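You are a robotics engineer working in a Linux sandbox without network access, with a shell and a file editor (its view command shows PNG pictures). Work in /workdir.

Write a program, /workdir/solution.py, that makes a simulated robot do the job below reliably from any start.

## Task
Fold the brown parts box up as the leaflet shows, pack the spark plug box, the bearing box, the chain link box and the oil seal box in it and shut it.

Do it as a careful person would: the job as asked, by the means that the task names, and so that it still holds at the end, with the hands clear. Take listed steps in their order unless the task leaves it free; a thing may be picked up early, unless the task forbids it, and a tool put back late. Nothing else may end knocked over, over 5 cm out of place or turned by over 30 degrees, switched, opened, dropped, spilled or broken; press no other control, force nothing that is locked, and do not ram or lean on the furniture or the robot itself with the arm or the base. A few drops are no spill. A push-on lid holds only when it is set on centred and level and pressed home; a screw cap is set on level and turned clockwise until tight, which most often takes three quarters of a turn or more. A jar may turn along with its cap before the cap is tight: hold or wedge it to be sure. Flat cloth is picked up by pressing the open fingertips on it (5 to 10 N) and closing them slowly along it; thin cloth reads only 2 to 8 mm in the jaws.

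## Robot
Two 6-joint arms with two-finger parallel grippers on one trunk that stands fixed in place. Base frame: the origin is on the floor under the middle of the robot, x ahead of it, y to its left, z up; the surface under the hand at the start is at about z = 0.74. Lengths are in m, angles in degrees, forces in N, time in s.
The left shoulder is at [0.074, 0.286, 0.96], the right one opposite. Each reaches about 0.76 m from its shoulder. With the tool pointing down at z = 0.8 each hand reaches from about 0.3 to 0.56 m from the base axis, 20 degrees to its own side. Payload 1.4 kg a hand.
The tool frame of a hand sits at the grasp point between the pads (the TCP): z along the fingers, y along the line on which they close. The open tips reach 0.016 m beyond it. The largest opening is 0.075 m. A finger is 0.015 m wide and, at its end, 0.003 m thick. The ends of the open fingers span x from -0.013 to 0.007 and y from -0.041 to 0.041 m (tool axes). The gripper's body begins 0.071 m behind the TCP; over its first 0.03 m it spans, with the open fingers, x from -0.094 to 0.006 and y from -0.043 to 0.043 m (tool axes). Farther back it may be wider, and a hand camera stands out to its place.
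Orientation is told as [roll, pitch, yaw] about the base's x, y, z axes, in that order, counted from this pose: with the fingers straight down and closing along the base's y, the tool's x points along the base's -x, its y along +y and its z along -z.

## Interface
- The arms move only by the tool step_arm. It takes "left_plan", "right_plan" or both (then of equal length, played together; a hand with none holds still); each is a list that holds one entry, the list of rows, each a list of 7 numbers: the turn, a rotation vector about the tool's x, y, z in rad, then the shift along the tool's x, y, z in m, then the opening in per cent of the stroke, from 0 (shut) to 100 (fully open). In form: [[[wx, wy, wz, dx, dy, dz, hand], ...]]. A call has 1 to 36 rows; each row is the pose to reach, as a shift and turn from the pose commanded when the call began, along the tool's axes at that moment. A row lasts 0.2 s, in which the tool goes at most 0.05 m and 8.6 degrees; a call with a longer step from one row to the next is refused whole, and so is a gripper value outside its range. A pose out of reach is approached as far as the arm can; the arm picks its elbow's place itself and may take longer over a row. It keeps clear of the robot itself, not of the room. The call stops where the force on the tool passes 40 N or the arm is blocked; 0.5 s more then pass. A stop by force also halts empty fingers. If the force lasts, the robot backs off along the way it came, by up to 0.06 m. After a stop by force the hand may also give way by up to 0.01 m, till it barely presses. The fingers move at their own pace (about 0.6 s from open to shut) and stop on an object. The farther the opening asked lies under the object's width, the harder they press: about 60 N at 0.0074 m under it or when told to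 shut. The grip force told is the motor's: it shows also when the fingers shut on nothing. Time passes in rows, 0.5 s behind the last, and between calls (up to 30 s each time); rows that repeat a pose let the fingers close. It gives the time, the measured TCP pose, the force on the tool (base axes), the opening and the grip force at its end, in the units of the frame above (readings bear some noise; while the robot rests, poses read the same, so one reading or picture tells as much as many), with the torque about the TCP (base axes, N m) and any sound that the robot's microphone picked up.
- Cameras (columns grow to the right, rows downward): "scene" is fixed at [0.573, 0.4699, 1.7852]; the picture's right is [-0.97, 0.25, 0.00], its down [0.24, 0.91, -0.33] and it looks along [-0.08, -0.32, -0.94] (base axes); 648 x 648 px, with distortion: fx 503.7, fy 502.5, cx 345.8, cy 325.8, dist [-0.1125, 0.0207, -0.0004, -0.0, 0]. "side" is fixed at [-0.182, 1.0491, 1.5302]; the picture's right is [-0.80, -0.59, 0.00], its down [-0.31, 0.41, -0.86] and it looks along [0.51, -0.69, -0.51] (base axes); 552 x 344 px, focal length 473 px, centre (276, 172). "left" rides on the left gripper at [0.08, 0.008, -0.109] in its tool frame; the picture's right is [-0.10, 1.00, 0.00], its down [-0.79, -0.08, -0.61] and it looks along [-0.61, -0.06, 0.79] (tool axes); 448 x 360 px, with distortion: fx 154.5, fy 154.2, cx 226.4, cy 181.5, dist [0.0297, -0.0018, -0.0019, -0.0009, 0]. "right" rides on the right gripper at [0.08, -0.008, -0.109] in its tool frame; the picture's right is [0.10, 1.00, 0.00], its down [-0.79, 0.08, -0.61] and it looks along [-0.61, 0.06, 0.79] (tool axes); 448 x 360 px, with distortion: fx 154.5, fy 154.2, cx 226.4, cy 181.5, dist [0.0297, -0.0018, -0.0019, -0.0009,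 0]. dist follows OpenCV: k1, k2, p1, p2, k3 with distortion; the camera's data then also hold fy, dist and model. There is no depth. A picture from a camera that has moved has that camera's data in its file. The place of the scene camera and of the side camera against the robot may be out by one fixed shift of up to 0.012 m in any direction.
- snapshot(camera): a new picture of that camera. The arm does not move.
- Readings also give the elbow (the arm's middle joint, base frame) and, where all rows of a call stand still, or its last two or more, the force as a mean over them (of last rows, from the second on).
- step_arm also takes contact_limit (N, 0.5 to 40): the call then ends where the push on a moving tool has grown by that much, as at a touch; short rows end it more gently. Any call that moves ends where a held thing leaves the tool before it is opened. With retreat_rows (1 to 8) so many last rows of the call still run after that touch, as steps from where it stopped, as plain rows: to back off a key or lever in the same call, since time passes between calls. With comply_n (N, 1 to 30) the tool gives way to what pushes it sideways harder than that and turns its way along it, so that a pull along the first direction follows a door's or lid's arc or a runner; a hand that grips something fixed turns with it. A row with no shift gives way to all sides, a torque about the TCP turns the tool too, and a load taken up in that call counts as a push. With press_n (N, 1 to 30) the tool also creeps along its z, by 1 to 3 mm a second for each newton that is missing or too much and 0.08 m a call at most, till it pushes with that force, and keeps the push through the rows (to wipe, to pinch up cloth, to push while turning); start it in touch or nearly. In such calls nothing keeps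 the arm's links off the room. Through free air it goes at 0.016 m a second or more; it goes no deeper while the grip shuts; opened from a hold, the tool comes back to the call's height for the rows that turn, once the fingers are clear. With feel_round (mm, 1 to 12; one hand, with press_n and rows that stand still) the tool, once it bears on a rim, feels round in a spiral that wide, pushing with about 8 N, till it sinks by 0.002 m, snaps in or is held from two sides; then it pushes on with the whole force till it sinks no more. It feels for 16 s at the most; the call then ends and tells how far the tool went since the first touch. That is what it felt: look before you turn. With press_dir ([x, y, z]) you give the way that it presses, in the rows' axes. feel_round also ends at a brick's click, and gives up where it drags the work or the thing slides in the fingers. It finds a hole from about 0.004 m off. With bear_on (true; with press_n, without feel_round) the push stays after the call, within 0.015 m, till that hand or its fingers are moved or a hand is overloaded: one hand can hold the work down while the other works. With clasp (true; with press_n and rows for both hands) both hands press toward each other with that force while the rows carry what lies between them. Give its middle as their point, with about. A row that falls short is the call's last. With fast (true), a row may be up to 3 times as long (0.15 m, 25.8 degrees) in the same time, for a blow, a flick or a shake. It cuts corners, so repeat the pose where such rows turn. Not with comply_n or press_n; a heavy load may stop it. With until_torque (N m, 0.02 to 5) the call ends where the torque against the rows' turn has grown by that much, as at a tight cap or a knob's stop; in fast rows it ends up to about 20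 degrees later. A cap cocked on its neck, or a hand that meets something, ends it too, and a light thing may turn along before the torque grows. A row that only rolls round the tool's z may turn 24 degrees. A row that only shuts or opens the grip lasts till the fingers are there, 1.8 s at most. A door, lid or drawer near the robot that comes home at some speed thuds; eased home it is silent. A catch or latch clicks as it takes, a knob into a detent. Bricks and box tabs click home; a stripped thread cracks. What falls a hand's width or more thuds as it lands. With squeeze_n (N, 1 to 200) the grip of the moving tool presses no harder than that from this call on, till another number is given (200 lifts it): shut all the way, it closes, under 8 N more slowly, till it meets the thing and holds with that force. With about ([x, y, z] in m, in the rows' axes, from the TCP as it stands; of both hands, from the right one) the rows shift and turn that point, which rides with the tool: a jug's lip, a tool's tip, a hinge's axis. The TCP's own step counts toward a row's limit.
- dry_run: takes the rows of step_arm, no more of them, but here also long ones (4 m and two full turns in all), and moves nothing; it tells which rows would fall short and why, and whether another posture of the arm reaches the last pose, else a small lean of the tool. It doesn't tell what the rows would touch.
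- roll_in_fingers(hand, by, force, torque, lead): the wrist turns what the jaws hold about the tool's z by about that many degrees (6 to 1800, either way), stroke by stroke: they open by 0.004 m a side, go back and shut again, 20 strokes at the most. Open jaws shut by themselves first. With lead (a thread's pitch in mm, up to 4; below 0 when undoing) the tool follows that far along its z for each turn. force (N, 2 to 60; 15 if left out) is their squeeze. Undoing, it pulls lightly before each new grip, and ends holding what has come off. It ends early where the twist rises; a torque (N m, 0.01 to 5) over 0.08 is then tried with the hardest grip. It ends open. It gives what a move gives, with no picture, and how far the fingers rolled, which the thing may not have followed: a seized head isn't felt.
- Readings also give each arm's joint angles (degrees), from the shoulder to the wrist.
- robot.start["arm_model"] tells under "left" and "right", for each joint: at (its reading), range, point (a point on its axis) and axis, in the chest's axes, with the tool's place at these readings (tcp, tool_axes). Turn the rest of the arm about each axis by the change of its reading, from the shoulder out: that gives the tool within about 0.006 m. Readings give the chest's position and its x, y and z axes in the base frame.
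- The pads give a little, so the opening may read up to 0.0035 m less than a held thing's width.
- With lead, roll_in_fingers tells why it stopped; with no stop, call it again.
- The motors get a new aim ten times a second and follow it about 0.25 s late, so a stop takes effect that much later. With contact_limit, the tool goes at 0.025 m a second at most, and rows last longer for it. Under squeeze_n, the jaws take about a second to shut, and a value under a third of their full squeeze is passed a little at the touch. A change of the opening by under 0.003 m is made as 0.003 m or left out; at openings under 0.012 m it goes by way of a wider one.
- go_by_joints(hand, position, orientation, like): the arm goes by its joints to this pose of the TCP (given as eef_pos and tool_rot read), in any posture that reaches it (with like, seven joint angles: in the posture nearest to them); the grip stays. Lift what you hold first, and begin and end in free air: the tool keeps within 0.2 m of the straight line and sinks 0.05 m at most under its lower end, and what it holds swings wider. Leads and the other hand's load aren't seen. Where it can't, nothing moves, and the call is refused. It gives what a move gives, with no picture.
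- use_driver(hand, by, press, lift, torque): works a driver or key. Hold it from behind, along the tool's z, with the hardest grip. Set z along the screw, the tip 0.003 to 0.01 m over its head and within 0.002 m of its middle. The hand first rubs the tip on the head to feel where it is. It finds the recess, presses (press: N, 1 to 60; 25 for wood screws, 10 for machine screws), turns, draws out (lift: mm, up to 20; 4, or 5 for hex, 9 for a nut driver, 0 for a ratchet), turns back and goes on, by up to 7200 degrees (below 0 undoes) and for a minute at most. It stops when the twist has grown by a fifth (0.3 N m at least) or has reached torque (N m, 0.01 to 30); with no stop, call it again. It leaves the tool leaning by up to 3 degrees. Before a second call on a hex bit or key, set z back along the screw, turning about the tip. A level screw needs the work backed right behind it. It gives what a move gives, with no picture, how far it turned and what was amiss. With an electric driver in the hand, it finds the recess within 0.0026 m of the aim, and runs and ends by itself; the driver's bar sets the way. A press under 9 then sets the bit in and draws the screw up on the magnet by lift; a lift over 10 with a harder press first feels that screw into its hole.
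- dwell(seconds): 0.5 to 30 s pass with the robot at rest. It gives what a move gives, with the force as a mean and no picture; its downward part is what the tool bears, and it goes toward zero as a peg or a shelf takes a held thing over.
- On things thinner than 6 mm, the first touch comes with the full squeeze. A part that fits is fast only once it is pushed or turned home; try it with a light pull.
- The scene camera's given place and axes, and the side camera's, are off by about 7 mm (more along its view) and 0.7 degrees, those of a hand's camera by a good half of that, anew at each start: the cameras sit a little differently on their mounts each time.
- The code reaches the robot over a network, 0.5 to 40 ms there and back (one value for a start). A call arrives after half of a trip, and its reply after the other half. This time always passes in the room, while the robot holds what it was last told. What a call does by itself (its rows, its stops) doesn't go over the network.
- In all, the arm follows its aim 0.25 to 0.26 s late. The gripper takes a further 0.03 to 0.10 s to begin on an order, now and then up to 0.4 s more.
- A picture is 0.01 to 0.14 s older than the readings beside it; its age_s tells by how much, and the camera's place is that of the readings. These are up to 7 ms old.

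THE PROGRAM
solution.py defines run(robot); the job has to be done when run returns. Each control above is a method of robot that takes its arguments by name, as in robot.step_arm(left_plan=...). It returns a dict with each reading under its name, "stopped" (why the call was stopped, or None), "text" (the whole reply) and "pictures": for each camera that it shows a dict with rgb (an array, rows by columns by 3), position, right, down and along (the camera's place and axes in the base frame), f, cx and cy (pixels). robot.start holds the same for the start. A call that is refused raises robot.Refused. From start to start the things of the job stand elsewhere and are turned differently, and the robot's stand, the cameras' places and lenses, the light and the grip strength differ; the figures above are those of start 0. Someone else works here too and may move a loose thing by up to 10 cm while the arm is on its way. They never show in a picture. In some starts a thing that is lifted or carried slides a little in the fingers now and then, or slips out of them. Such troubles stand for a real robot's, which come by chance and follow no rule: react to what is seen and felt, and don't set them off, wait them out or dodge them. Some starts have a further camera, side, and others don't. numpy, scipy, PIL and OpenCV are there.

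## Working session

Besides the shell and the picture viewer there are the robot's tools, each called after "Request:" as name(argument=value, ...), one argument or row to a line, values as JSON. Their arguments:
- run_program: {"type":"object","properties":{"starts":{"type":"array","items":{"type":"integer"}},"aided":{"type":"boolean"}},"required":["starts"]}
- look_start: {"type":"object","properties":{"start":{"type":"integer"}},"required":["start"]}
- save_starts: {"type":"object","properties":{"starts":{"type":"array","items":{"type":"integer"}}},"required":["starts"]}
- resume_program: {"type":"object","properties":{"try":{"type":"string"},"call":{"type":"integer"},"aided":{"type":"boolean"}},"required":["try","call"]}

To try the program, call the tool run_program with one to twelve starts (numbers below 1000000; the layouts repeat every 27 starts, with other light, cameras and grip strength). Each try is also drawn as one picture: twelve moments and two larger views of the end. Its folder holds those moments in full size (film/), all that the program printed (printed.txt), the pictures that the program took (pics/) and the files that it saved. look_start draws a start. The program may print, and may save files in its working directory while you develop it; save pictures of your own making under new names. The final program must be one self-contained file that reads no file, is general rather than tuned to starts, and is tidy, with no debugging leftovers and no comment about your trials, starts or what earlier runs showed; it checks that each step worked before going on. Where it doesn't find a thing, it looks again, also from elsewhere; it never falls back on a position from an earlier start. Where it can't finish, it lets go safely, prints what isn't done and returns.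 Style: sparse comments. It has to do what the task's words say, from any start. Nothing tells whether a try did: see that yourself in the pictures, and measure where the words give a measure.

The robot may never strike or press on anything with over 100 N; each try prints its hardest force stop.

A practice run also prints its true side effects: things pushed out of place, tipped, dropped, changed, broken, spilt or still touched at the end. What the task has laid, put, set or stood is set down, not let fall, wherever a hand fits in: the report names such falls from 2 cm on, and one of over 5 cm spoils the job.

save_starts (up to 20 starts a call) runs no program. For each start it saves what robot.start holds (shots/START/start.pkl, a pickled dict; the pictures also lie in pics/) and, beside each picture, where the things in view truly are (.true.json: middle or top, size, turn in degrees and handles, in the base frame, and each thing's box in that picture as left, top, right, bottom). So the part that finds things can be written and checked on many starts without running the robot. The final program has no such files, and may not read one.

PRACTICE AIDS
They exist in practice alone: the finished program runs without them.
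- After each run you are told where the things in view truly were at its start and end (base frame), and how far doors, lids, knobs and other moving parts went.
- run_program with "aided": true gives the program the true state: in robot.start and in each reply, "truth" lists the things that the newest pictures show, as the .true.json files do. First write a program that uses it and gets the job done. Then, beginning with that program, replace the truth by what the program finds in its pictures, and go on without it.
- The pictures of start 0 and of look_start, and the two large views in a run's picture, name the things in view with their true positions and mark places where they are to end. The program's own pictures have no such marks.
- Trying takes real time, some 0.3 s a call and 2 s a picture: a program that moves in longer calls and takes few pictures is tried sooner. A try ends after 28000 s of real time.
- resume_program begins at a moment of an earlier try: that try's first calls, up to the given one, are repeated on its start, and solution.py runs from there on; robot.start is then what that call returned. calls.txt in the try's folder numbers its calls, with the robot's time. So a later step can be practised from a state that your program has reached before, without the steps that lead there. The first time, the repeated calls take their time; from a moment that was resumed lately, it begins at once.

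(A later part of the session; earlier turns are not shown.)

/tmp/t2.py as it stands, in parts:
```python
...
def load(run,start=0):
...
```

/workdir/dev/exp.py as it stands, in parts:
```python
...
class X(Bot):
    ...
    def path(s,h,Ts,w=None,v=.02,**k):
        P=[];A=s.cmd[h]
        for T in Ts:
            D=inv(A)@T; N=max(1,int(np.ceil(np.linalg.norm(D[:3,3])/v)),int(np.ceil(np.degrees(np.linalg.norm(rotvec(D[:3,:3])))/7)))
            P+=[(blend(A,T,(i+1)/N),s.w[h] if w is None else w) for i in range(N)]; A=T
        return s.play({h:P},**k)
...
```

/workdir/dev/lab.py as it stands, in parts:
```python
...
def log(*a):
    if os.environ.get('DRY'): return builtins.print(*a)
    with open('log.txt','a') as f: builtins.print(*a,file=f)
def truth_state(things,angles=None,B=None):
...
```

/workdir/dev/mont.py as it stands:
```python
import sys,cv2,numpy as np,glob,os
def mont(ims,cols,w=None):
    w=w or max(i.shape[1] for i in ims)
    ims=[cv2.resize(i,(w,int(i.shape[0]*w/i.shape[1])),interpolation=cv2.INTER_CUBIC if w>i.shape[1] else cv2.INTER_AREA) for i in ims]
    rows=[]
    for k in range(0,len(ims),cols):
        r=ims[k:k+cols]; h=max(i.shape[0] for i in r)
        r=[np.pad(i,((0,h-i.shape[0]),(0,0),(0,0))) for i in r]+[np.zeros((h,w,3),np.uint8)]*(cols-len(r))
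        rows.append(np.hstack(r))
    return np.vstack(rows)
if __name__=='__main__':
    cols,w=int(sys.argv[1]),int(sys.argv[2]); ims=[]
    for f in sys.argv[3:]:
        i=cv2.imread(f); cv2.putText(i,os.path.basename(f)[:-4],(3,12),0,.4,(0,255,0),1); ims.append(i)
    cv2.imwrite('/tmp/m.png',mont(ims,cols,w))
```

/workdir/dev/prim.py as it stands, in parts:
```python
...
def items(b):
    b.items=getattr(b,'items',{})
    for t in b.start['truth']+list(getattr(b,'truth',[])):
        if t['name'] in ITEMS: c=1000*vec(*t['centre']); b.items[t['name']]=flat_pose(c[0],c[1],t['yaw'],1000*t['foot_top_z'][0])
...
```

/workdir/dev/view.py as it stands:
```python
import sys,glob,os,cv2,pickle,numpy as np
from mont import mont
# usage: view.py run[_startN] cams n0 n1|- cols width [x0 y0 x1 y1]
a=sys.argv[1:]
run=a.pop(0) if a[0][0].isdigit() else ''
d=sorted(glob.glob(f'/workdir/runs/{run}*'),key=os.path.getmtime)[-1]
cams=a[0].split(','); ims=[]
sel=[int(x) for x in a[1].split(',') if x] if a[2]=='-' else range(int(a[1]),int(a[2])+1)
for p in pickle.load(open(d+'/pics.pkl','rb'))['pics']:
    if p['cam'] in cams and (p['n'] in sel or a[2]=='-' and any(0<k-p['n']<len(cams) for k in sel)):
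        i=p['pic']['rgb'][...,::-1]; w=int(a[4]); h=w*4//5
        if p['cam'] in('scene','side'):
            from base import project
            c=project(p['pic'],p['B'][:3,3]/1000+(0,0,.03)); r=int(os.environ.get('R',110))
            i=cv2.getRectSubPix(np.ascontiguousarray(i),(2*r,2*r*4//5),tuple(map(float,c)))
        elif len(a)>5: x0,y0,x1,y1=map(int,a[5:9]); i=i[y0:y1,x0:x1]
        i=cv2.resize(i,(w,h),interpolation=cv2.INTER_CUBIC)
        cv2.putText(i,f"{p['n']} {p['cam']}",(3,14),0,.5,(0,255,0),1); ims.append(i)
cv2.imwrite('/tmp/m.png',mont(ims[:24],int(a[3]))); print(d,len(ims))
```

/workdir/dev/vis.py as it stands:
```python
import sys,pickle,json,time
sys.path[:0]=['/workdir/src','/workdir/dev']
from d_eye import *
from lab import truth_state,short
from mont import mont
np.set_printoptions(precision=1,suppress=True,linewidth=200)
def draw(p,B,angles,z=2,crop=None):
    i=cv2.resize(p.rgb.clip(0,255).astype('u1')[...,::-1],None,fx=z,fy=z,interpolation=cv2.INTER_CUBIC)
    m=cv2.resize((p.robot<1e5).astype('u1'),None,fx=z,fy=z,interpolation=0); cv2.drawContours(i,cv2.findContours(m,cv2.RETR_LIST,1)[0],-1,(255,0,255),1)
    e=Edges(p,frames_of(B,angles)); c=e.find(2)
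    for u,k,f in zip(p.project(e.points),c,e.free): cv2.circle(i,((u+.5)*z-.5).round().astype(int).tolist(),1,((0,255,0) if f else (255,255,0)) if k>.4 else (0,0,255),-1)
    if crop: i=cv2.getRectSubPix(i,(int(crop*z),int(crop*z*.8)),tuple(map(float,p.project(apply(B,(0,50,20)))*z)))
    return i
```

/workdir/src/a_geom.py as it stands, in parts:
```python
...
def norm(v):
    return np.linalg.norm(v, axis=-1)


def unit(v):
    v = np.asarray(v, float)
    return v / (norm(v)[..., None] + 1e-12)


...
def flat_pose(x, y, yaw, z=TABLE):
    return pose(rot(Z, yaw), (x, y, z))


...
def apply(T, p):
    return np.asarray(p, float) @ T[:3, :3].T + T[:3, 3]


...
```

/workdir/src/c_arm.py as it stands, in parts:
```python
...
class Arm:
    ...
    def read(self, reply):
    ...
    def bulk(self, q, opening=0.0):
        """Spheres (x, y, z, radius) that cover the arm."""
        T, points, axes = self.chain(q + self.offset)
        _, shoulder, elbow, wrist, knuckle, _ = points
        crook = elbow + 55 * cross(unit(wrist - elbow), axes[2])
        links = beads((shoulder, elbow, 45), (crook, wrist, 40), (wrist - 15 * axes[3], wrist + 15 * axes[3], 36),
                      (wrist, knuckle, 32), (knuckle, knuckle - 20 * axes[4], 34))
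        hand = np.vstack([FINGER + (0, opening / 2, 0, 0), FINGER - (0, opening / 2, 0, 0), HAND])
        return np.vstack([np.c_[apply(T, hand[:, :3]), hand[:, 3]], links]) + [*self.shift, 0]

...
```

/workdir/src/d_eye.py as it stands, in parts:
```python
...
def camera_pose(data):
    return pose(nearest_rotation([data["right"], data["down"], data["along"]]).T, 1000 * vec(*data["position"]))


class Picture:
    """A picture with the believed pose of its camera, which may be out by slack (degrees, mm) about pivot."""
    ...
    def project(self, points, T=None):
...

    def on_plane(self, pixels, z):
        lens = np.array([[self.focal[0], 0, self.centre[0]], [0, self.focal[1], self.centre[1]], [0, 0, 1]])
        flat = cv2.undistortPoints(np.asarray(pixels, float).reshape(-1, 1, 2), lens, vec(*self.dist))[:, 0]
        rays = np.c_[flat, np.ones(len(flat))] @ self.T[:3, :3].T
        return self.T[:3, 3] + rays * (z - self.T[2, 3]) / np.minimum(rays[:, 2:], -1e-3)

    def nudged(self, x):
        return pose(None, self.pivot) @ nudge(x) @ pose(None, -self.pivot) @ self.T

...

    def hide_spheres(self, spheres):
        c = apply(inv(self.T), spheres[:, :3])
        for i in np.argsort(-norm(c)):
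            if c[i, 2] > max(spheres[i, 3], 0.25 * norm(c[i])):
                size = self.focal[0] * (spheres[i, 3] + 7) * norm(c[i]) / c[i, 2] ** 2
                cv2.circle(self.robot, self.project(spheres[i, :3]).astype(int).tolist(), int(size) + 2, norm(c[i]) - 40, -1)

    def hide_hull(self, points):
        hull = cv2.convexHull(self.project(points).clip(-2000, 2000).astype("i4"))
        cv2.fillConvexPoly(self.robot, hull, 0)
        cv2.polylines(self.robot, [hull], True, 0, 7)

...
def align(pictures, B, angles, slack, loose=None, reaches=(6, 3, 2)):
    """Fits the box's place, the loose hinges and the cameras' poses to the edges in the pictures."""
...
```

View /tmp/m.png

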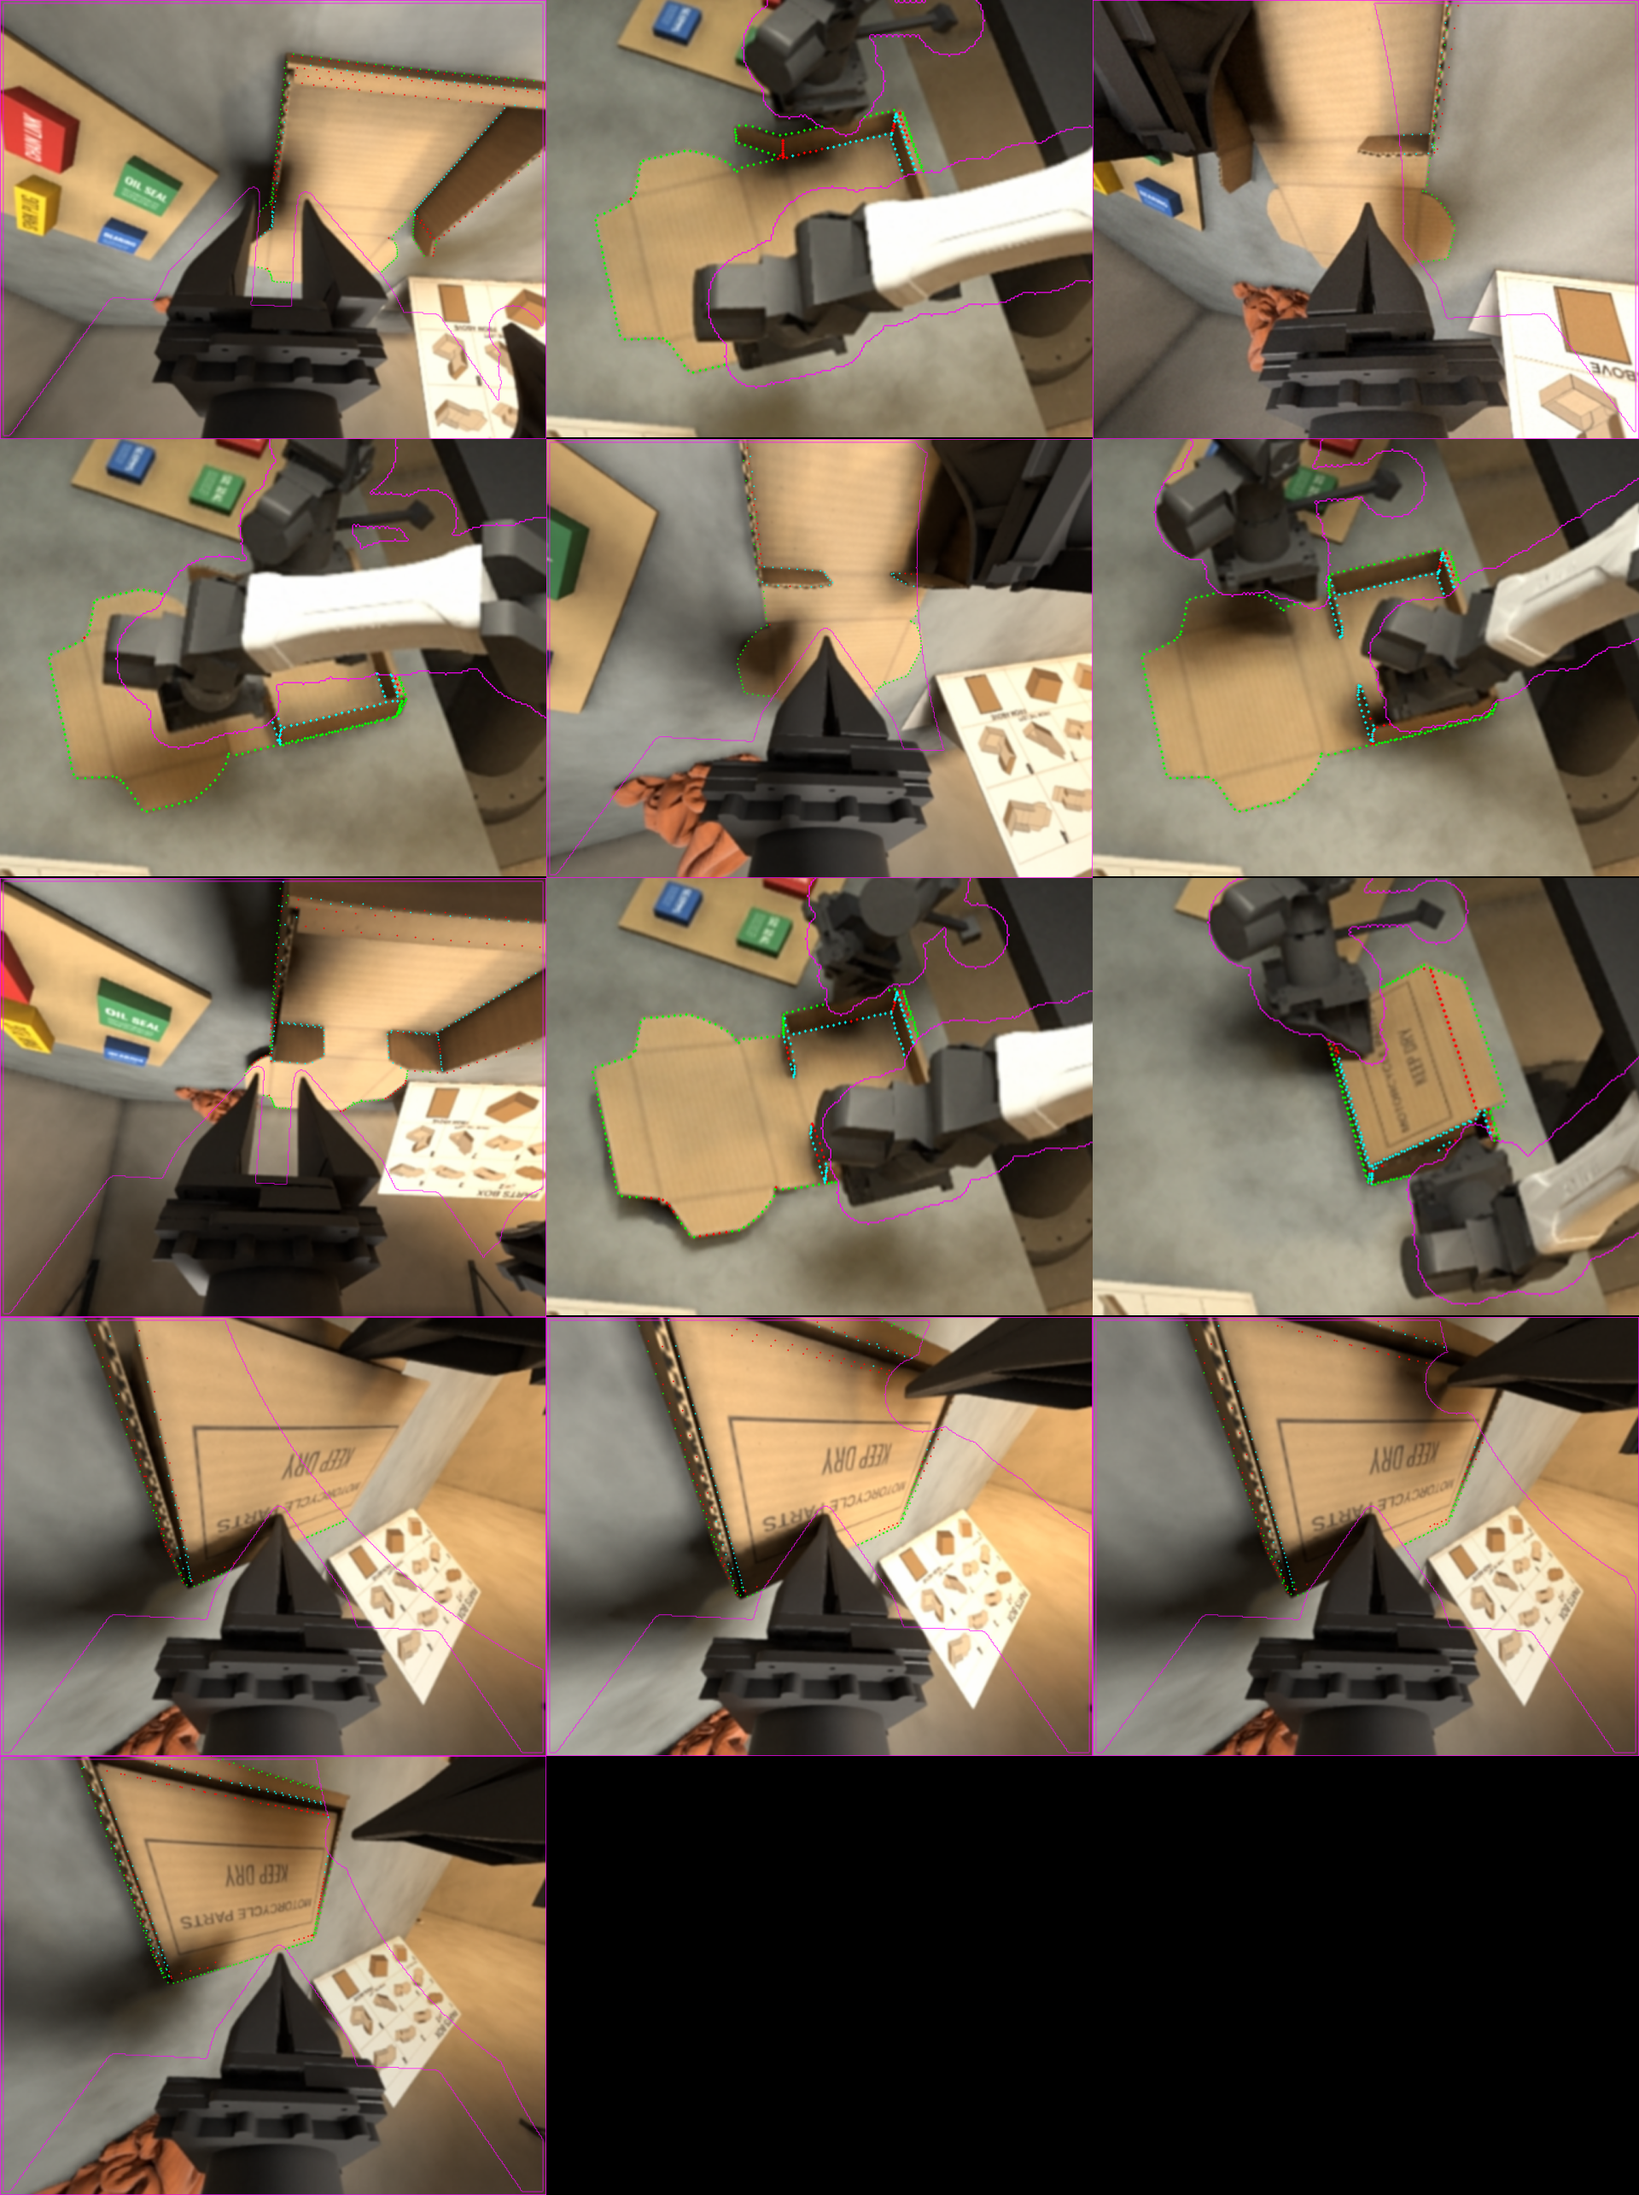

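```bash
cd /workdir; python - <<'E'
s=open('src/d_eye.py').read()
a=s.index('    def on_plane'); b=s.index('    def nudged')
s=s[:a]+'''    def rays(self, pixels):
        lens = np.array([[self.focal[0], 0, self.centre[0]], [0, self.focal[1], self.centre[1]], [0, 0, 1]])
        flat = cv2.undistortPoints(np.asarray(pixels, float).reshape(-1, 1, 2), lens, vec(*self.dist))[:, 0]
        return unit(np.c_[flat, np.ones(len(flat))]) @ self.T[:3, :3].T

    def on_plane(self, pixels, z):
        rays = self.rays(pixels)
        return self.T[:3, 3] + rays * (z - self.T[2, 3]) / np.minimum(rays[:, 2:], -1e-3)

'''+s[b:]
a=s.index('    def hide_spheres'); b=s.index('    def hide_hull')
s=s[:a]+'''    def hide_spheres(self, spheres):
        height, width = self.robot.shape
        grid = np.dstack(np.meshgrid(np.arange(1.5, width, 4), np.arange(1.5, height, 4)))
        centres, radii = spheres[:, :3] - self.T[:3, 3], spheres[:, 3] + 8
        far = self.rays(grid) @ centres.T
        far = np.where((far > 0) & (norm(centres) ** 2 - far ** 2 < radii ** 2), far - radii - 20, 1e6).min(1)
        self.robot = np.minimum(self.robot, cv2.resize(far.astype("f4").reshape(grid.shape[:2]), (width, height), interpolation=cv2.INTER_NEAREST))

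'''+s[b:]
open('src/d_eye.py','w').write(s)
s=open('src/c_arm.py').read().replace('knuckle - 20 * axes[4]','knuckle - 34 * axes[4]'); open('src/c_arm.py','w').write(s)
E
cat > /tmp/t3.py <<'E'
import sys; sys.path.insert(0,'/workdir/dev')
from vis import *
for s in (0,4,19,23,27,31,11,18,8):
    d=pickle.load(open(f'/workdir/shots/{s}/start.pkl','rb')); c=d['pictures']['scene']; T=json.load(open(f'/workdir/shots/{s}/pics/000_scene.true.json'))['things']
    A,B,_=truth_state(T); p=Picture(c,camera_pose(c),(.7,10)); align([p],B,{},(.001,.001),reaches=(16,8,4,2))
    V=p.rgb.sum(-1); u=p.project(vec(720,480,820)).astype(int); w=V[max(0,u[1]-40):u[1]+40,u[0]-40:u[0]+40]; th=np.percentile(w,85)*.86
    m=cv2.morphologyEx((V>th).astype('u1'),cv2.MORPH_CLOSE,np.ones((5,5))); m=cv2.morphologyEx(m,cv2.MORPH_OPEN,np.ones((3,3)))
    C=[k for k in cv2.findContours(m,0,1)[0] if cv2.pointPolygonTest(cv2.convexHull(k),tuple(map(float,u)),False)>0]
    if not C: print(s,'none'); continue
    q=cv2.approxPolyDP(cv2.convexHull(max(C,key=cv2.contourArea)),8,True)[:,0].astype(float)
    if len(q)!=4: print(s,len(q)); continue
    G=p.on_plane(q,TABLE); i=np.argsort(G[:,0]); lo=i[:2][np.argsort(G[i[:2],1])]; hi=i[2:][np.argsort(G[i[2:],1])]
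    def f(x):
        F=flat_pose(*x[:3]); t=vec(sin(x[5]),0,cos(x[5]))*x[4]
        return (p.project(apply(F,[(0,0,0),(0,x[3],0),t,t+(0,x[3],0)]))-q[[*lo,*hi]]).ravel()
    r=least_squares(f,[*G[lo[0],:2],0,420,300,25]); print(s,r.x,np.abs(r.fun).max().round(1),q.min(0),q.max(0))
E
python /tmp/t3.py
```

```text
0 5
4 5
19 [715.5 200.4  13.6 419.8 294.1  30.2] 0.5 [263. 454.] [451. 643.]
23 [531.3 296.9 -10.  425.9 291.   31.6] 0.7 [227. 373.] [323. 626.]
27 5
31 [591.3 355.6 -16.2 423.3 272.2  34.3] 2.2 [228. 386.] [318. 602.]
11 [695.3 292.3   4.4 421.8 294.8  28.1] 1.7 [213. 436.] [385. 647.]
18 none
8 5
```

```bash
cd /workdir; cat > /tmp/t4.py <<'E'
import sys; sys.path.insert(0,'/workdir/dev')
from vis import *
np.set_printoptions(precision=2)
import collections
D=collections.defaultdict(list)
for s in range(40):
    d=pickle.load(open(f'/workdir/shots/{s}/start.pkl','rb'))
    for cam in('scene','right'):
        c=d['pictures'][cam]; T=json.load(open(f'/workdir/shots/{s}/pics/000_{cam}.true.json'))['things']
        L=np.log(cv2.GaussianBlur(c['rgb'].astype('f4'),(0,0),.7)+12); uv=np.dstack([L[...,0]-L[...,1],L[...,2]-L[...,1]]); G=c['rgb'][...,1]
        box=lambda t,k=.25: (lambda l,u,r,b:(slice(int(u+k*(b-u)),int(b-k*(b-u))+1),slice(int(l+k*(r-l)),int(r-k*(r-l))+1)))(*t['box'])
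        o=[t for t in T if t['name']=='order board']
        if not o: continue
        ref=np.median(uv[box(o[0],.15)].reshape(-1,2),0)
        if ref[0]<.08: continue
        D[cam,'ref'].append(ref)
        for t in T:
            if t['name'].endswith('box') and 'brown' not in t['name']:
                w=uv[box(t)].reshape(-1,2)-ref; k=norm(w); D[cam,t['name']].append(np.median(w[k>=np.percentile(k,50)],0))
for k,v in D.items(): print(k,len(v),np.percentile(v,[10,50,90],axis=0).T.ravel())
E
python /tmp/t4.py; cd dev; python view.py 053 right,scene 179 200 3 560
```

```text
/workdir/runs/053_start0 10Traceback (most recent call last):
  File "/tmp/t4.py", line 19, in <module>
    w=uv[box(t)].reshape(-1,2)-ref; k=norm(w); D[cam,t['name']].append(np.median(w[k>=np.percentile(k,50)],0))
         ~~~^^^
  File "/tmp/t4.py", line 11, in <lambda>
    box=lambda t,k=.25: (lambda l,u,r,b:(slice(int(u+k*(b-u)),int(b-k*(b-u))+1),slice(int(l+k*(r-l)),int(r-k*(r-l))+1)))(*t['box'])
                                                                                                                          ~^^^^^^^
KeyError: 'box'
```

View /tmp/m.png

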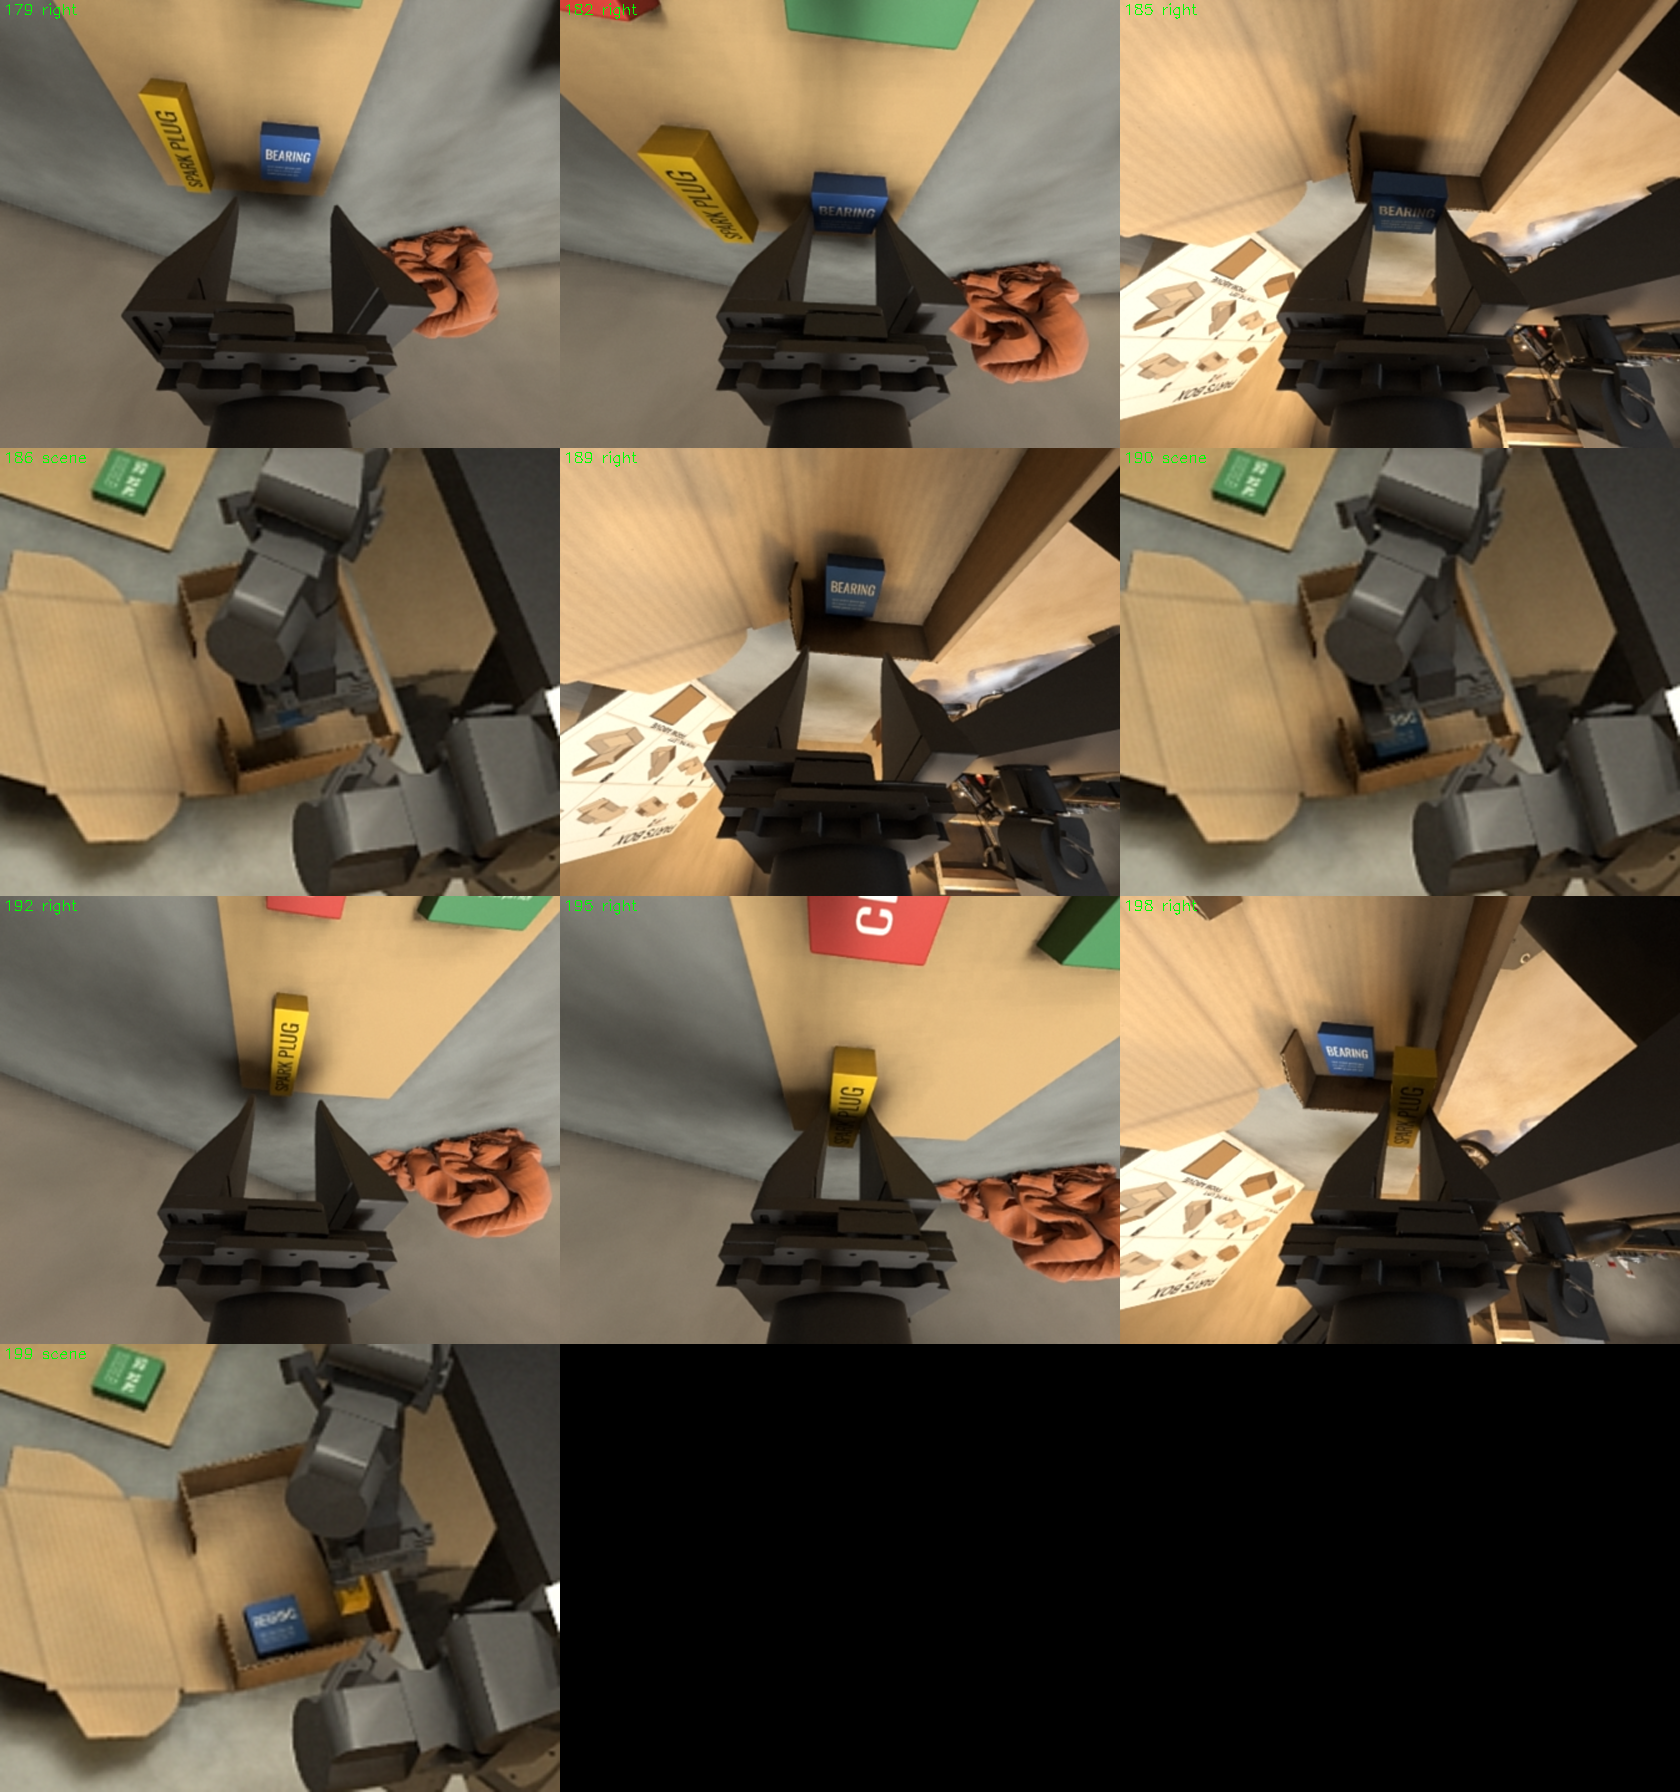

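```bash
cd /workdir; sed -i "s/if t\['name'\].endswith('box') and/if 'box' in t and t['name'].endswith('box') and/; s/if t\['name'\]=='order board'\]/if t['name']=='order board' and 'box' in t]/" /tmp/t4.py; python /tmp/t4.py
```

```text
('scene', 'ref') 31 [ 0.14  0.17  0.2  -0.36 -0.32 -0.27]
('scene', 'spark plug box') 31 [ 0.01  0.03  0.05 -0.8  -0.71 -0.61]
('scene', 'bearing box') 30 [-0.52 -0.5  -0.46  0.69  0.72  0.73]
('scene', 'chain link box') 31 [0.66 0.71 0.79 0.17 0.22 0.23]
('scene', 'oil seal box') 31 [-0.62 -0.59 -0.54 -0.04 -0.02  0.01]
('right', 'ref') 30 [ 0.12  0.18  0.21 -0.37 -0.33 -0.28]
('right', 'spark plug box') 28 [-0.03  0.03  0.06 -0.8  -0.71 -0.5 ]
('right', 'bearing box') 30 [-0.51 -0.46 -0.4   0.65  0.7   0.73]
('right', 'chain link box') 30 [0.64 0.72 0.81 0.11 0.2  0.23]
('right', 'oil seal box') 28 [-0.61 -0.57 -0.52 -0.06 -0.01  0.01]
```

```bash
cd /workdir; ls runs/034_start0 | head -20; sed -n 104,122p dev/prim.py | cut -c1-250; for r in 045_start19 045_start23 046_start19 044_start0; do echo == $r; cat runs/$r/log.txt | sed -E 's/ t=[0-9.]*//; s/ +/ /g; s/\. / /g; s/\.\]/]/g' | cut -c1-200; done
```

```text
calls.txt
ck_ears.pkl
ck_lifted.pkl
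ck_sides.pkl
film
film.png
log.txt
pics
pics.pkl
printed.txt
solution.py
    M=lambda t: turn_about(-e*X,vec(0,e*71.6,0),t)
    B=b.B
    b.go(s,*[at(90,M(t),push=-3*Z) for t in np.linspace(0,deg,8)[1:]]); b.rep('tilted',s,O,cam+('scene',)); b.B=B
    b.go(s,*[at(90,M(t),push=-1*Z) for t in np.linspace(deg,0,8)[1:]],at(90,w=30),at(90,r=100),squeeze_n=200); b.rep('down',s,O,cam+('scene',))
def shift(b,s,goal,y=0,N=30):
    W=b.W; cam=(b.arms[s].name,); k=('side',s); O=vec(0,0,0); R=hand(0,8,s); B=b.B
    at=lambda r=30,**kw: W((s*96.5,y,1.5+r),R,O,**kw)
    b.go(s,at(100,w=36),at(60),at(v=80)); b.go(s,*[at(w=0)]*5,squeeze_n=N)
    ways=[]
    for t in np.linspace(0,1,8)[1:]: b.B=blend(B,goal,t); ways.append(at(v=100))
    b.go(s,*ways); b.go(s,at(w=36),at(36),at(100),squeeze_n=200); b.rep('shifted',s,O,cam+('scene',))
O=vec(0,0,0)
def rais(b,s):
    W=b.W; cam=(b.arms[s].name,); A=dict(b.angles); R=hand(48,12,s)
    def at(a,l=0,f=2.5,dx=0,gap=0):
        p,n=touch({**A,'back':a,'lid':l},'lid' if 0 else ('wing',s),s*116,212,R); return W(p+(s*dx,0,0)-n*gap,R,w=0,push=f*n,v=100)
    a0=A['back']; p=apply(inv(b.B),at(a0,gap=5).point)
    b.go(s,W(p+(s*40,0,70),R,w=0),at(a0,0,0,30,5),at(a0,0,0,0,5),*[at(a) for a in np.linspace(a0,90,9)],at(90,8)); b.rep('raised',s,TIP,cam+('scene',))
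    b.go(s,*[at(a,0,0) for a in (80,65,50)],at(40,0,0),at(40,0,0,40)); b.expect(back=45); b.rep('off',s,TIP,cam+('scene',))
== 045_start19
5 dragged box[456 49 740] -90.9 t0 
 seat [153.8 -1.4 -0.2]
10 lift40 goal[135.8 0.3 32.9] tip[128.9 -4.2 34.2] F[13 -2 1] w31.2 box[456 49 740] -91.0 t0 Rs=39
12 off goal[158 0 23.9] tip[157.2 -0.4 23.6] F[-4 9 -2] w30.4 box[456 49 740] -91.0 t0 Rs=14
14 138 goal[57 0 14.5] tip[61.3 -3.2 21.7] F[12 -2 18] w0.0 box[456 49 740] -91.0 t0 Rfe=-22 Rs=146 Rbe=-22
18 off goal[139.8 0.3 80 ] tip[141.5 5.3 79.5] F[-0 -0 -3] w0.0 box[456 48 740] -91.2 t0 Rfe=-28 Rs=82 Rbe=-28
 seat [-146.5 0.3 -1.4]
24 lift40 goal[-135.7 -0.2 31.7] tip[-129.3 -0.2 32.5] F[-12 -0 1] w31.0 box[456 49 740] -91.2 t0 Rfe=-28 Rs=81 Ls=40 Rbe=-28
26 off goal[-158 0 22.7] tip[-158.9 1.1 23.2] F[1 1 1] w30.1 box[456 49 740] -91.2 t0 Rfe=-28 Rs=81 Ls=16 Rbe=-28
28 138 goal[-55.1 0 5.6] tip[-60.3 -4 16.9] F[-15 1 28] w0.0 box[456 49 740] -91.2 t0 Rfe=-28 Rs=81 Lfe=-35 Ls=150 Rbe=-28 Lbe=-35
32 off goal[-139.8 0.3 80 ] tip[-140.7 2.8 79.4] F[ 2 -0 -3] w0.0 box[456 49 740] -91.0 t0 Rfe=-28 Rs=81 Lfe=-38 Ls=86 Rbe=-28 Lbe=-38
CHECKPOINT sides call 32
37 ear90 goal[-53.3 -79 36.1] tip[-53.3 -79.4 37 ] F[-3 -5 2] w0.0 box[456 50 740] -91.0 t0 Rfe=-28? Rs=81 Lfe=92 Ls=84 Rbe=-28 Lbe=-38?
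39 ear160 goal[-76.1 -28.6 34.5] tip[-73.9 -24.6 35.5] F[-1 -6 2] w0.0 box[456 50 740] -90.9 t0 Rfe=-28? Rs=81 Lfe=156 Ls=82 Rbe=-28 Lbe=-38
43 off goal[-57.1 -92.2 90.9] tip[-55 -87.3 92.4] F[-0 -0 -2] w0.0 box[456 50 740] -90.9 t0 Rfe=-28? Rs=81 Lfe=87 Ls=82 Rbe=-28 Lbe=-38?
45 pushed goal[-97.7 -20 43.1] tip[-98.1 -21.6 41.6] F[-2 -1 -3] w0.0 box[456 50 740] -90.9 t0 Rfe=-28? Rs=81 Lfe=87 Ls=90 Rbe=-28 Lbe=-38
47 off goal[-125 -20 85] tip[-125.3 -18.1 85 ] F[ 0 1 -4] w0.0 box[456 50 740] -90.9 t0 Rfe=-28 Rs=81 Lfe=87 Ls=86 Rbe=-28 Lbe=-38
53 ear90 goal[ 56.5 -77.8 39.3] tip[ 54.2 -76.6 40.2] F[ 3 -4 2] w0.0 box[456 50 740] -90.9 t0 Rfe=90 Rs=80 Lfe=87 Ls=86 Rbe=-28? Lbe=-38
55 ear160 goal[ 79.6 -28.5 35.9] tip[ 76.8 -19.9 38.2] F[ 3 -5 2] w0.0 box[456 50 740] -90.9 t0 Rfe=156 Rs=80 Lfe=87 Ls=86 Rbe=-28 Lbe=-38
59 off goal[ 59.7 -92.8 93.9] tip[ 56.5 -88.4 95.7] F[ 1 -1 -3] w0.0 box[456 50 740] -90.9 t0 Rfe=88 Rs=80 Lfe=87 Ls=86 Rbe=-28? Lbe=-38
61 pushed goal[ 98.1 -20 43.1] tip[ 98.3 -20.5 43.4] F[ 4 -7 1] w0.0 box[456 50 740] -90.9 t0 Rfe=88 Rs=90 Lfe=87 Ls=86 Rbe=-28 Lbe=-38
63 off goal[125.1 -19.8 85 ] tip[124.3 -17.9 84.4] F[-0 -1 -4] w0.0 box[456 50 740] -91.1 t0 Rfe=88 Rs=82 Lfe=87 Ls=86 Rbe=-28 Lbe=-38
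CHECKPOINT ears call 63
68 grip goal[93.9 -3.8 31.5] tip[93.8 -4.4 30.8] F[ 4 -6 2] w2.3 box[461 47 740] -92.2 t0 Rfe=88 Rs=89 Lfe=87 Ls=86 Rbe=-28 Lbe=-38
71 tilted goal[91.9 16.1 22.9] tip[96 15.8 23.2] F[-1 4 0] w2.4 box[400 45 790] -90.9 t44 front=44.2 Rfe=88 Rs=91 Lfe=87? Ls=86 Rbe=-28 Lbe=-38
 lean off right [0, 0, 0, 0, 0, 0, 1, 1, 5]
74 down goal[104.2 -10.3 101.5] tip[103.4 -11.6 100.9] F[-5 11 -0] w30.4 box[473 54 740] -92.6 t0 front=16.7 Rfe=87 Rs=82 Lfe=86 Ls=86 Rbe=-29 Lbe=-38
CHECKPOINT tilted call 74
== 045_start23
5 dragged box[473 53 740] -88.1 t0 
 seat [156 -2.6 4.8]
10 lift40 goal[135.1 -0.1 37.9] tip[92.4 -8.7 44.5] F[ 3 -7 -1] w29.8 box[473 52 740] -88.3 t0 
12 off goal[158 0 31.2] tip[157.7 -1.6 28.3] F[-4 10 -2] w29.8 box[473 52 740] -88.3 t0 
14 138 goal[56.6 0 14.5] tip[58.5 -0.7 10.6] F[ 4 -9 3] w0.0 box[473 52 740] -88.3 t0 
18 off goal[140 -0 80] tip[139.1 3.4 80.5] F[-0 0 -3] w0.0 box[473 52 740] -88.3 t0 
 seat [-152.4 -1 -1.2]
24 lift40 goal[-135.6 -0.9 31.9] tip[-129.6 -1.7 33.4] F[-12 1 1] w31.4 box[474 52 740] -88.5 t0 Ls=39
26 off goal[-158 0 23.4] tip[-159.1 1.1 24.4] F[1 4 0] w30.4 box[474 52 740] -88.5 t0 Ls=17
28 138 goal[-54.9 0.1 5.6] tip[-61 -2.6 18.1] F[-13 -1 29] w0.0 box[474 52 740] -88.3 t0 Lfe=-34 Ls=150 Lbe=-33
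32 off goal[-139.8 0.3 80 ] tip[-140.1 3.4 77.6] F[ 2 0 -3] w0.0 box[474 53 740] -88.1 t0 Lfe=-38 Ls=86 Lbe=-38
CHECKPOINT sides call 32
37 ear90 goal[-53.9 -78.8 36.3] tip[-52.6 -77.3 37.5] F[-3 -6 3] w0.0 box[474 53 740] -88.3 t0 Lfe=96 Ls=83 Lbe=-38?
39 ear160 goal[-76.4 -28.7 34.6] tip[-74.7 -21 35.6] F[-2 -5 2] w0.0 box[474 53 740] -88.3 t0 Lfe=157 Ls=82 Lbe=-38
43 off goal[-57.2 -92.2 91.1] tip[-55.8 -87.1 92.5] F[-0 -0 -4] w0.0 box[474 53 740] -88.3 t0 Lfe=88 Ls=82 Lbe=-38?
45 pushed goal[-97.9 -20 43.1] tip[-95.7 -21 43.1] F[-2 -7 1] w0.0 box[474 53 740] -88.3 t0 Lfe=88 Ls=92 Lbe=-38
47 off goal[-125 -20 85] tip[-124.3 -17.5 84.2] F[ 0 -0 -3] w0.0 box[474 53 740] -88.3 t0 Lfe=88 Ls=86 Lbe=-38
 # 51 ['stops so far: 1, the hardest at 64 N', 'stopped in row 6 (right hand): the force on the tool passed its limit at 64 N (the readings are from after the stop); the commanded pose is now the meas
the arm stopped: stopped in row 6 (right hand): the force on the tool passed its limit at 64 N (the readings are from after the stop); the commanded pose is now the measured one
== 046_start19
CHECKPOINT lifted call 76
79 up goal[ 49.6 -74.5 96.6] tip[ 50.8 -90.7 97.1] F[ 3 -13 4] w0.0 box[473 54 740] -92.4 t0 inner=10.1 top=10.8 front=68.5 Rfe=87 Rs=82 Lfe=87 Ls=86 Rbe=-29 Lbe=-38
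81 60 goal[ 52.5 -46.1 80.4] tip[ 52 -48.8 81.5] F[ 5 -7 5] w60.4 box[478 53 740] -89.7 t0 inner=13.6 top=24.5 front=90.6 Rfe=92 Rs=82 Lfe=91 Ls=86 Rbe=-29 Lbe=-38
83 88 goal[ 55 -29.5 60.9] tip[ 52.8 -33.8 59.1] F[ 4 -9 4] w60.2 box[478 53 740] -89.7 t0 inner=16.6 top=66.8 front=90.9 Rfe=98 Rs=85 Lfe=98 Ls=86 Rbe=-29 Lbe=-38
85 105 goal[ 55 -22 43.1] tip[ 52.4 -27.2 41.5] F[-0 -1 6] w57.2 box[478 53 740] -89.7 t0 inner=45.3 top=67.0 front=90.6 Rfe=95 Rs=86 Lfe=95 Ls=86 Rbe=-29 Lbe=-38
87 135 goal[ 55 -33 22.9] tip[ 51 -32.1 21.8] F[1 1 6] w45.8 box[478 53 740] -89.7 t0 inner=48.9 top=86.1 front=90.2 Rfe=93 Rs=89 Lfe=93 Ls=89 Rbe=-29 Lbe=-38
89 160 goal[ 55 -48.7 12.2] tip[ 51.2 -46.1 11.3] F[-3 8 1] w30.2 box[478 53 740] -89.7 t0 inner=61.4 top=96.3 front=88.8 Rfe=90 Rs=90 Lfe=90 Ls=90 Rbe=-29 Lbe=-38
91 180 goal[ 55 -62.6 9 ] tip[ 52.5 -55.6 10.3] F[-3 7 3] w17.3 box[478 53 740] -89.7 t0 inner=90.6 top=78.0 front=88.9 Rfe=90 Rs=90 Lfe=90 Ls=90 Rbe=-29 Lbe=-38
CHECKPOINT 180 call 91
93 rock0 goal[ 55 -68.4 10 ] tip[ 53.3 -65.2 10.6] F[ 3 -5 0] w9.7 box[478 53 740] -89.8 t0 inner=108.7 top=69.8 front=89.8 Rfe=90 Rs=90 Lfe=90 Ls=90 Rbe=-29 Lbe=-38
95 rock6 goal[ 52.8 -63.7 10.2] tip[ 51.8 -66.3 11.6] F[-9 14 -0] w10.2 box[475 49 743] -91.2 t2 inner=110.6 top=68.9 front=89.8 Rfe=90 Rs=90 Lfe=90 Ls=90 Rbe=-29 Lbe=-38
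97 rock-6 goal[ 54.4 -67.3 9.6] tip[ 53 -67.5 9.7] F[ 5 -8 3] w8.6 box[474 48 740] -91.7 t0 inner=104.8 top=75.6 front=90.4 Rfe=90 Rs=90 Lfe=90 Ls=90 Rbe=-29 Lbe=-38
 SOUND 98 step_arm heard: click, click
 # 98 ['heard: click, click'] [array([-2., 3., 28]), array([-16., -7., 10])]
99 rock-12 goal[ 49.6 -76.5 5 ] tip[ 52.4 -74.2 9.7] F[ 6 -17 10] w10.6 box[480 46 742] -89.3 t2 inner=100.0 top=80.5 front=90.6 Rfe=90 Rs=90 Lfe=90 Ls=90 back=2 Rbe=-28 Lbe=-38
101 rock-18 goal[ 50.8 -90.7 3.9] tip[ 52.5 -87 11.2] F[ -1 -15 12] w14.5 box[499 46 745] -86.8 t4 inner=92.4 top=88.2 front=90.6 Rfe=90 Rs=90 Lfe=90 Ls=90 back=4 Rbe=-28 Lbe=-38
103 rock0 goal[ 52 -69.8 19.3] tip[ 51.5 -70.5 13.8] F[-6 9 -9] w8.6 box[501 44 740] -85.9 t0 inner=105.7 top=74.6 front=90.4 Rfe=90 Rs=89 Lfe=90 Ls=89 Rbe=-28 Lbe=-38
105 open goal[ 55 -68 10] tip[ 55.5 -67.3 9.9] F[-0 1 -3] w30.2 box[501 44 740] -85.9 t0 inner=104.3 top=74.6 front=89.7 Rfe=90 Rs=89 Lfe=90 Ls=89 Rbe=-28 Lbe=-38
108 up goal[ 55 -68 100] tip[ 53.3 -64.1 100.8] F[-0 1 -2] w30.2 box[501 44 740] -85.9 t0 inner=104.3 top=74.6 front=89.7 Rfe=90 Rs=89 Lfe=90 Ls=89 Rbe=-28 Lbe=-38
CHECKPOINT rolled call 108
== 044_start0
125 shifted goal[ 94.1 -1.9 101.5] tip[ 94.7 1.7 101.8] F[-1 1 -3] w36.4 box[373 28 740] -90.5 t0 inner=99.2 top=79.9 front=89.5 Rfe=90? Rs=90 Lfe=90 Ls=90 Rbe=-34 Lbe=-31
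CHECKPOINT near call 125
129 ear90 goal[-51.5 75.7 32.7] tip[-49.8 76.3 31.2] F[ 4 9 -3] w0.0 box[373 28 740] -90.5 t0 inner=99.2 top=79.9 front=89.5 Rfe=90? Rs=90 Lfe=90? Ls=90 Rbe=-34 Lbe=87
131 ear160 goal[-73.7 28.7 32.8] tip[-75.5 30.4 31.9] F[ 3 6 -2] w0.0 box[373 28 740] -90.5 t0 inner=99.2 top=79.9 front=89.5 Rfe=90? Rs=90 Lfe=90? Ls=90 Rbe=-34 Lbe=160
135 off goal[-54.6 91.5 87.7] tip[-54.9 94.1 83.9] F[ 0 2 -3] w0.0 box[373 28 740] -90.5 t0 inner=99.2 top=79.9 front=89.5 Rfe=90? Rs=90 Lfe=90? Ls=90 Rbe=-34 Lbe=90
141 ear90 goal[51.5 75.5 32.7] tip[49.5 76.8 31.3] F[-1 2 -3] w0.0 box[373 28 740] -90.5 t0 inner=99.2 top=79.9 front=89.5 Rfe=90? Rs=90 Lfe=90? Ls=90 Rbe=86 Lbe=90
143 ear160 goal[73.7 28.7 32.8] tip[74.2 30.7 31.3] F[-5 7 -0] w0.0 box[373 28 740] -90.5 t0 inner=99.2 top=79.9 front=89.5 Rfe=90 Rs=90 Lfe=90? Ls=90 Rbe=159 Lbe=90
147 off goal[54.6 91.5 87.7] tip[53.8 95.7 86.5] F[-1 2 -3] w0.0 box[373 28 740] -90.5 t0 inner=99.2 top=79.9 front=89.5 Rfe=90? Rs=90 Lfe=90? Ls=90 Rbe=89 Lbe=90
CHECKPOINT backears call 149
152 grip goal[96.1 0.2 31.5] tip[96.5 -0.1 30.3] F[-4 3 0] w2.4 box[373 27 740] -90.7 t0 inner=99.2 top=79.9 front=89.5 Rfe=90? Rs=90 Lfe=90? Ls=90 Rbe=89 Lbe=90
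155 tilted goal[99.8 -7.6 24.2] tip[99 -2.3 27.9] F[ 3 -7 -3] w2.4 box[411 30 794] -91.4 t47 inner=99.2 top=79.9 front=89.5 Rfe=90? Rs=90 Lfe=90? Ls=90 back=47 Rbe=88 Lbe=89
158 down goal[ 93.1 0.9 101.5] tip[ 91 3.1 103.3] F[ 0 1 -4] w30.4 box[372 24 740] -90.9 t0 inner=99.2 top=79.9 front=89.5 Rfe=90 Rs=90 Lfe=90? Ls=90 back=16 Rbe=88 Lbe=89
160 end goal[93.1 9.6 88 ] tip[90.7 12.1 89.9] F[ 0 1 -4] w30.4 box[372 24 740] -90.9 t0 inner=99.2 top=79.9 front=89.5 Rfe=90 Rs=90 Lfe=90? Ls=90 back=16 Rbe=88 Lbe=89
CHECKPOINT tilted call 160
```

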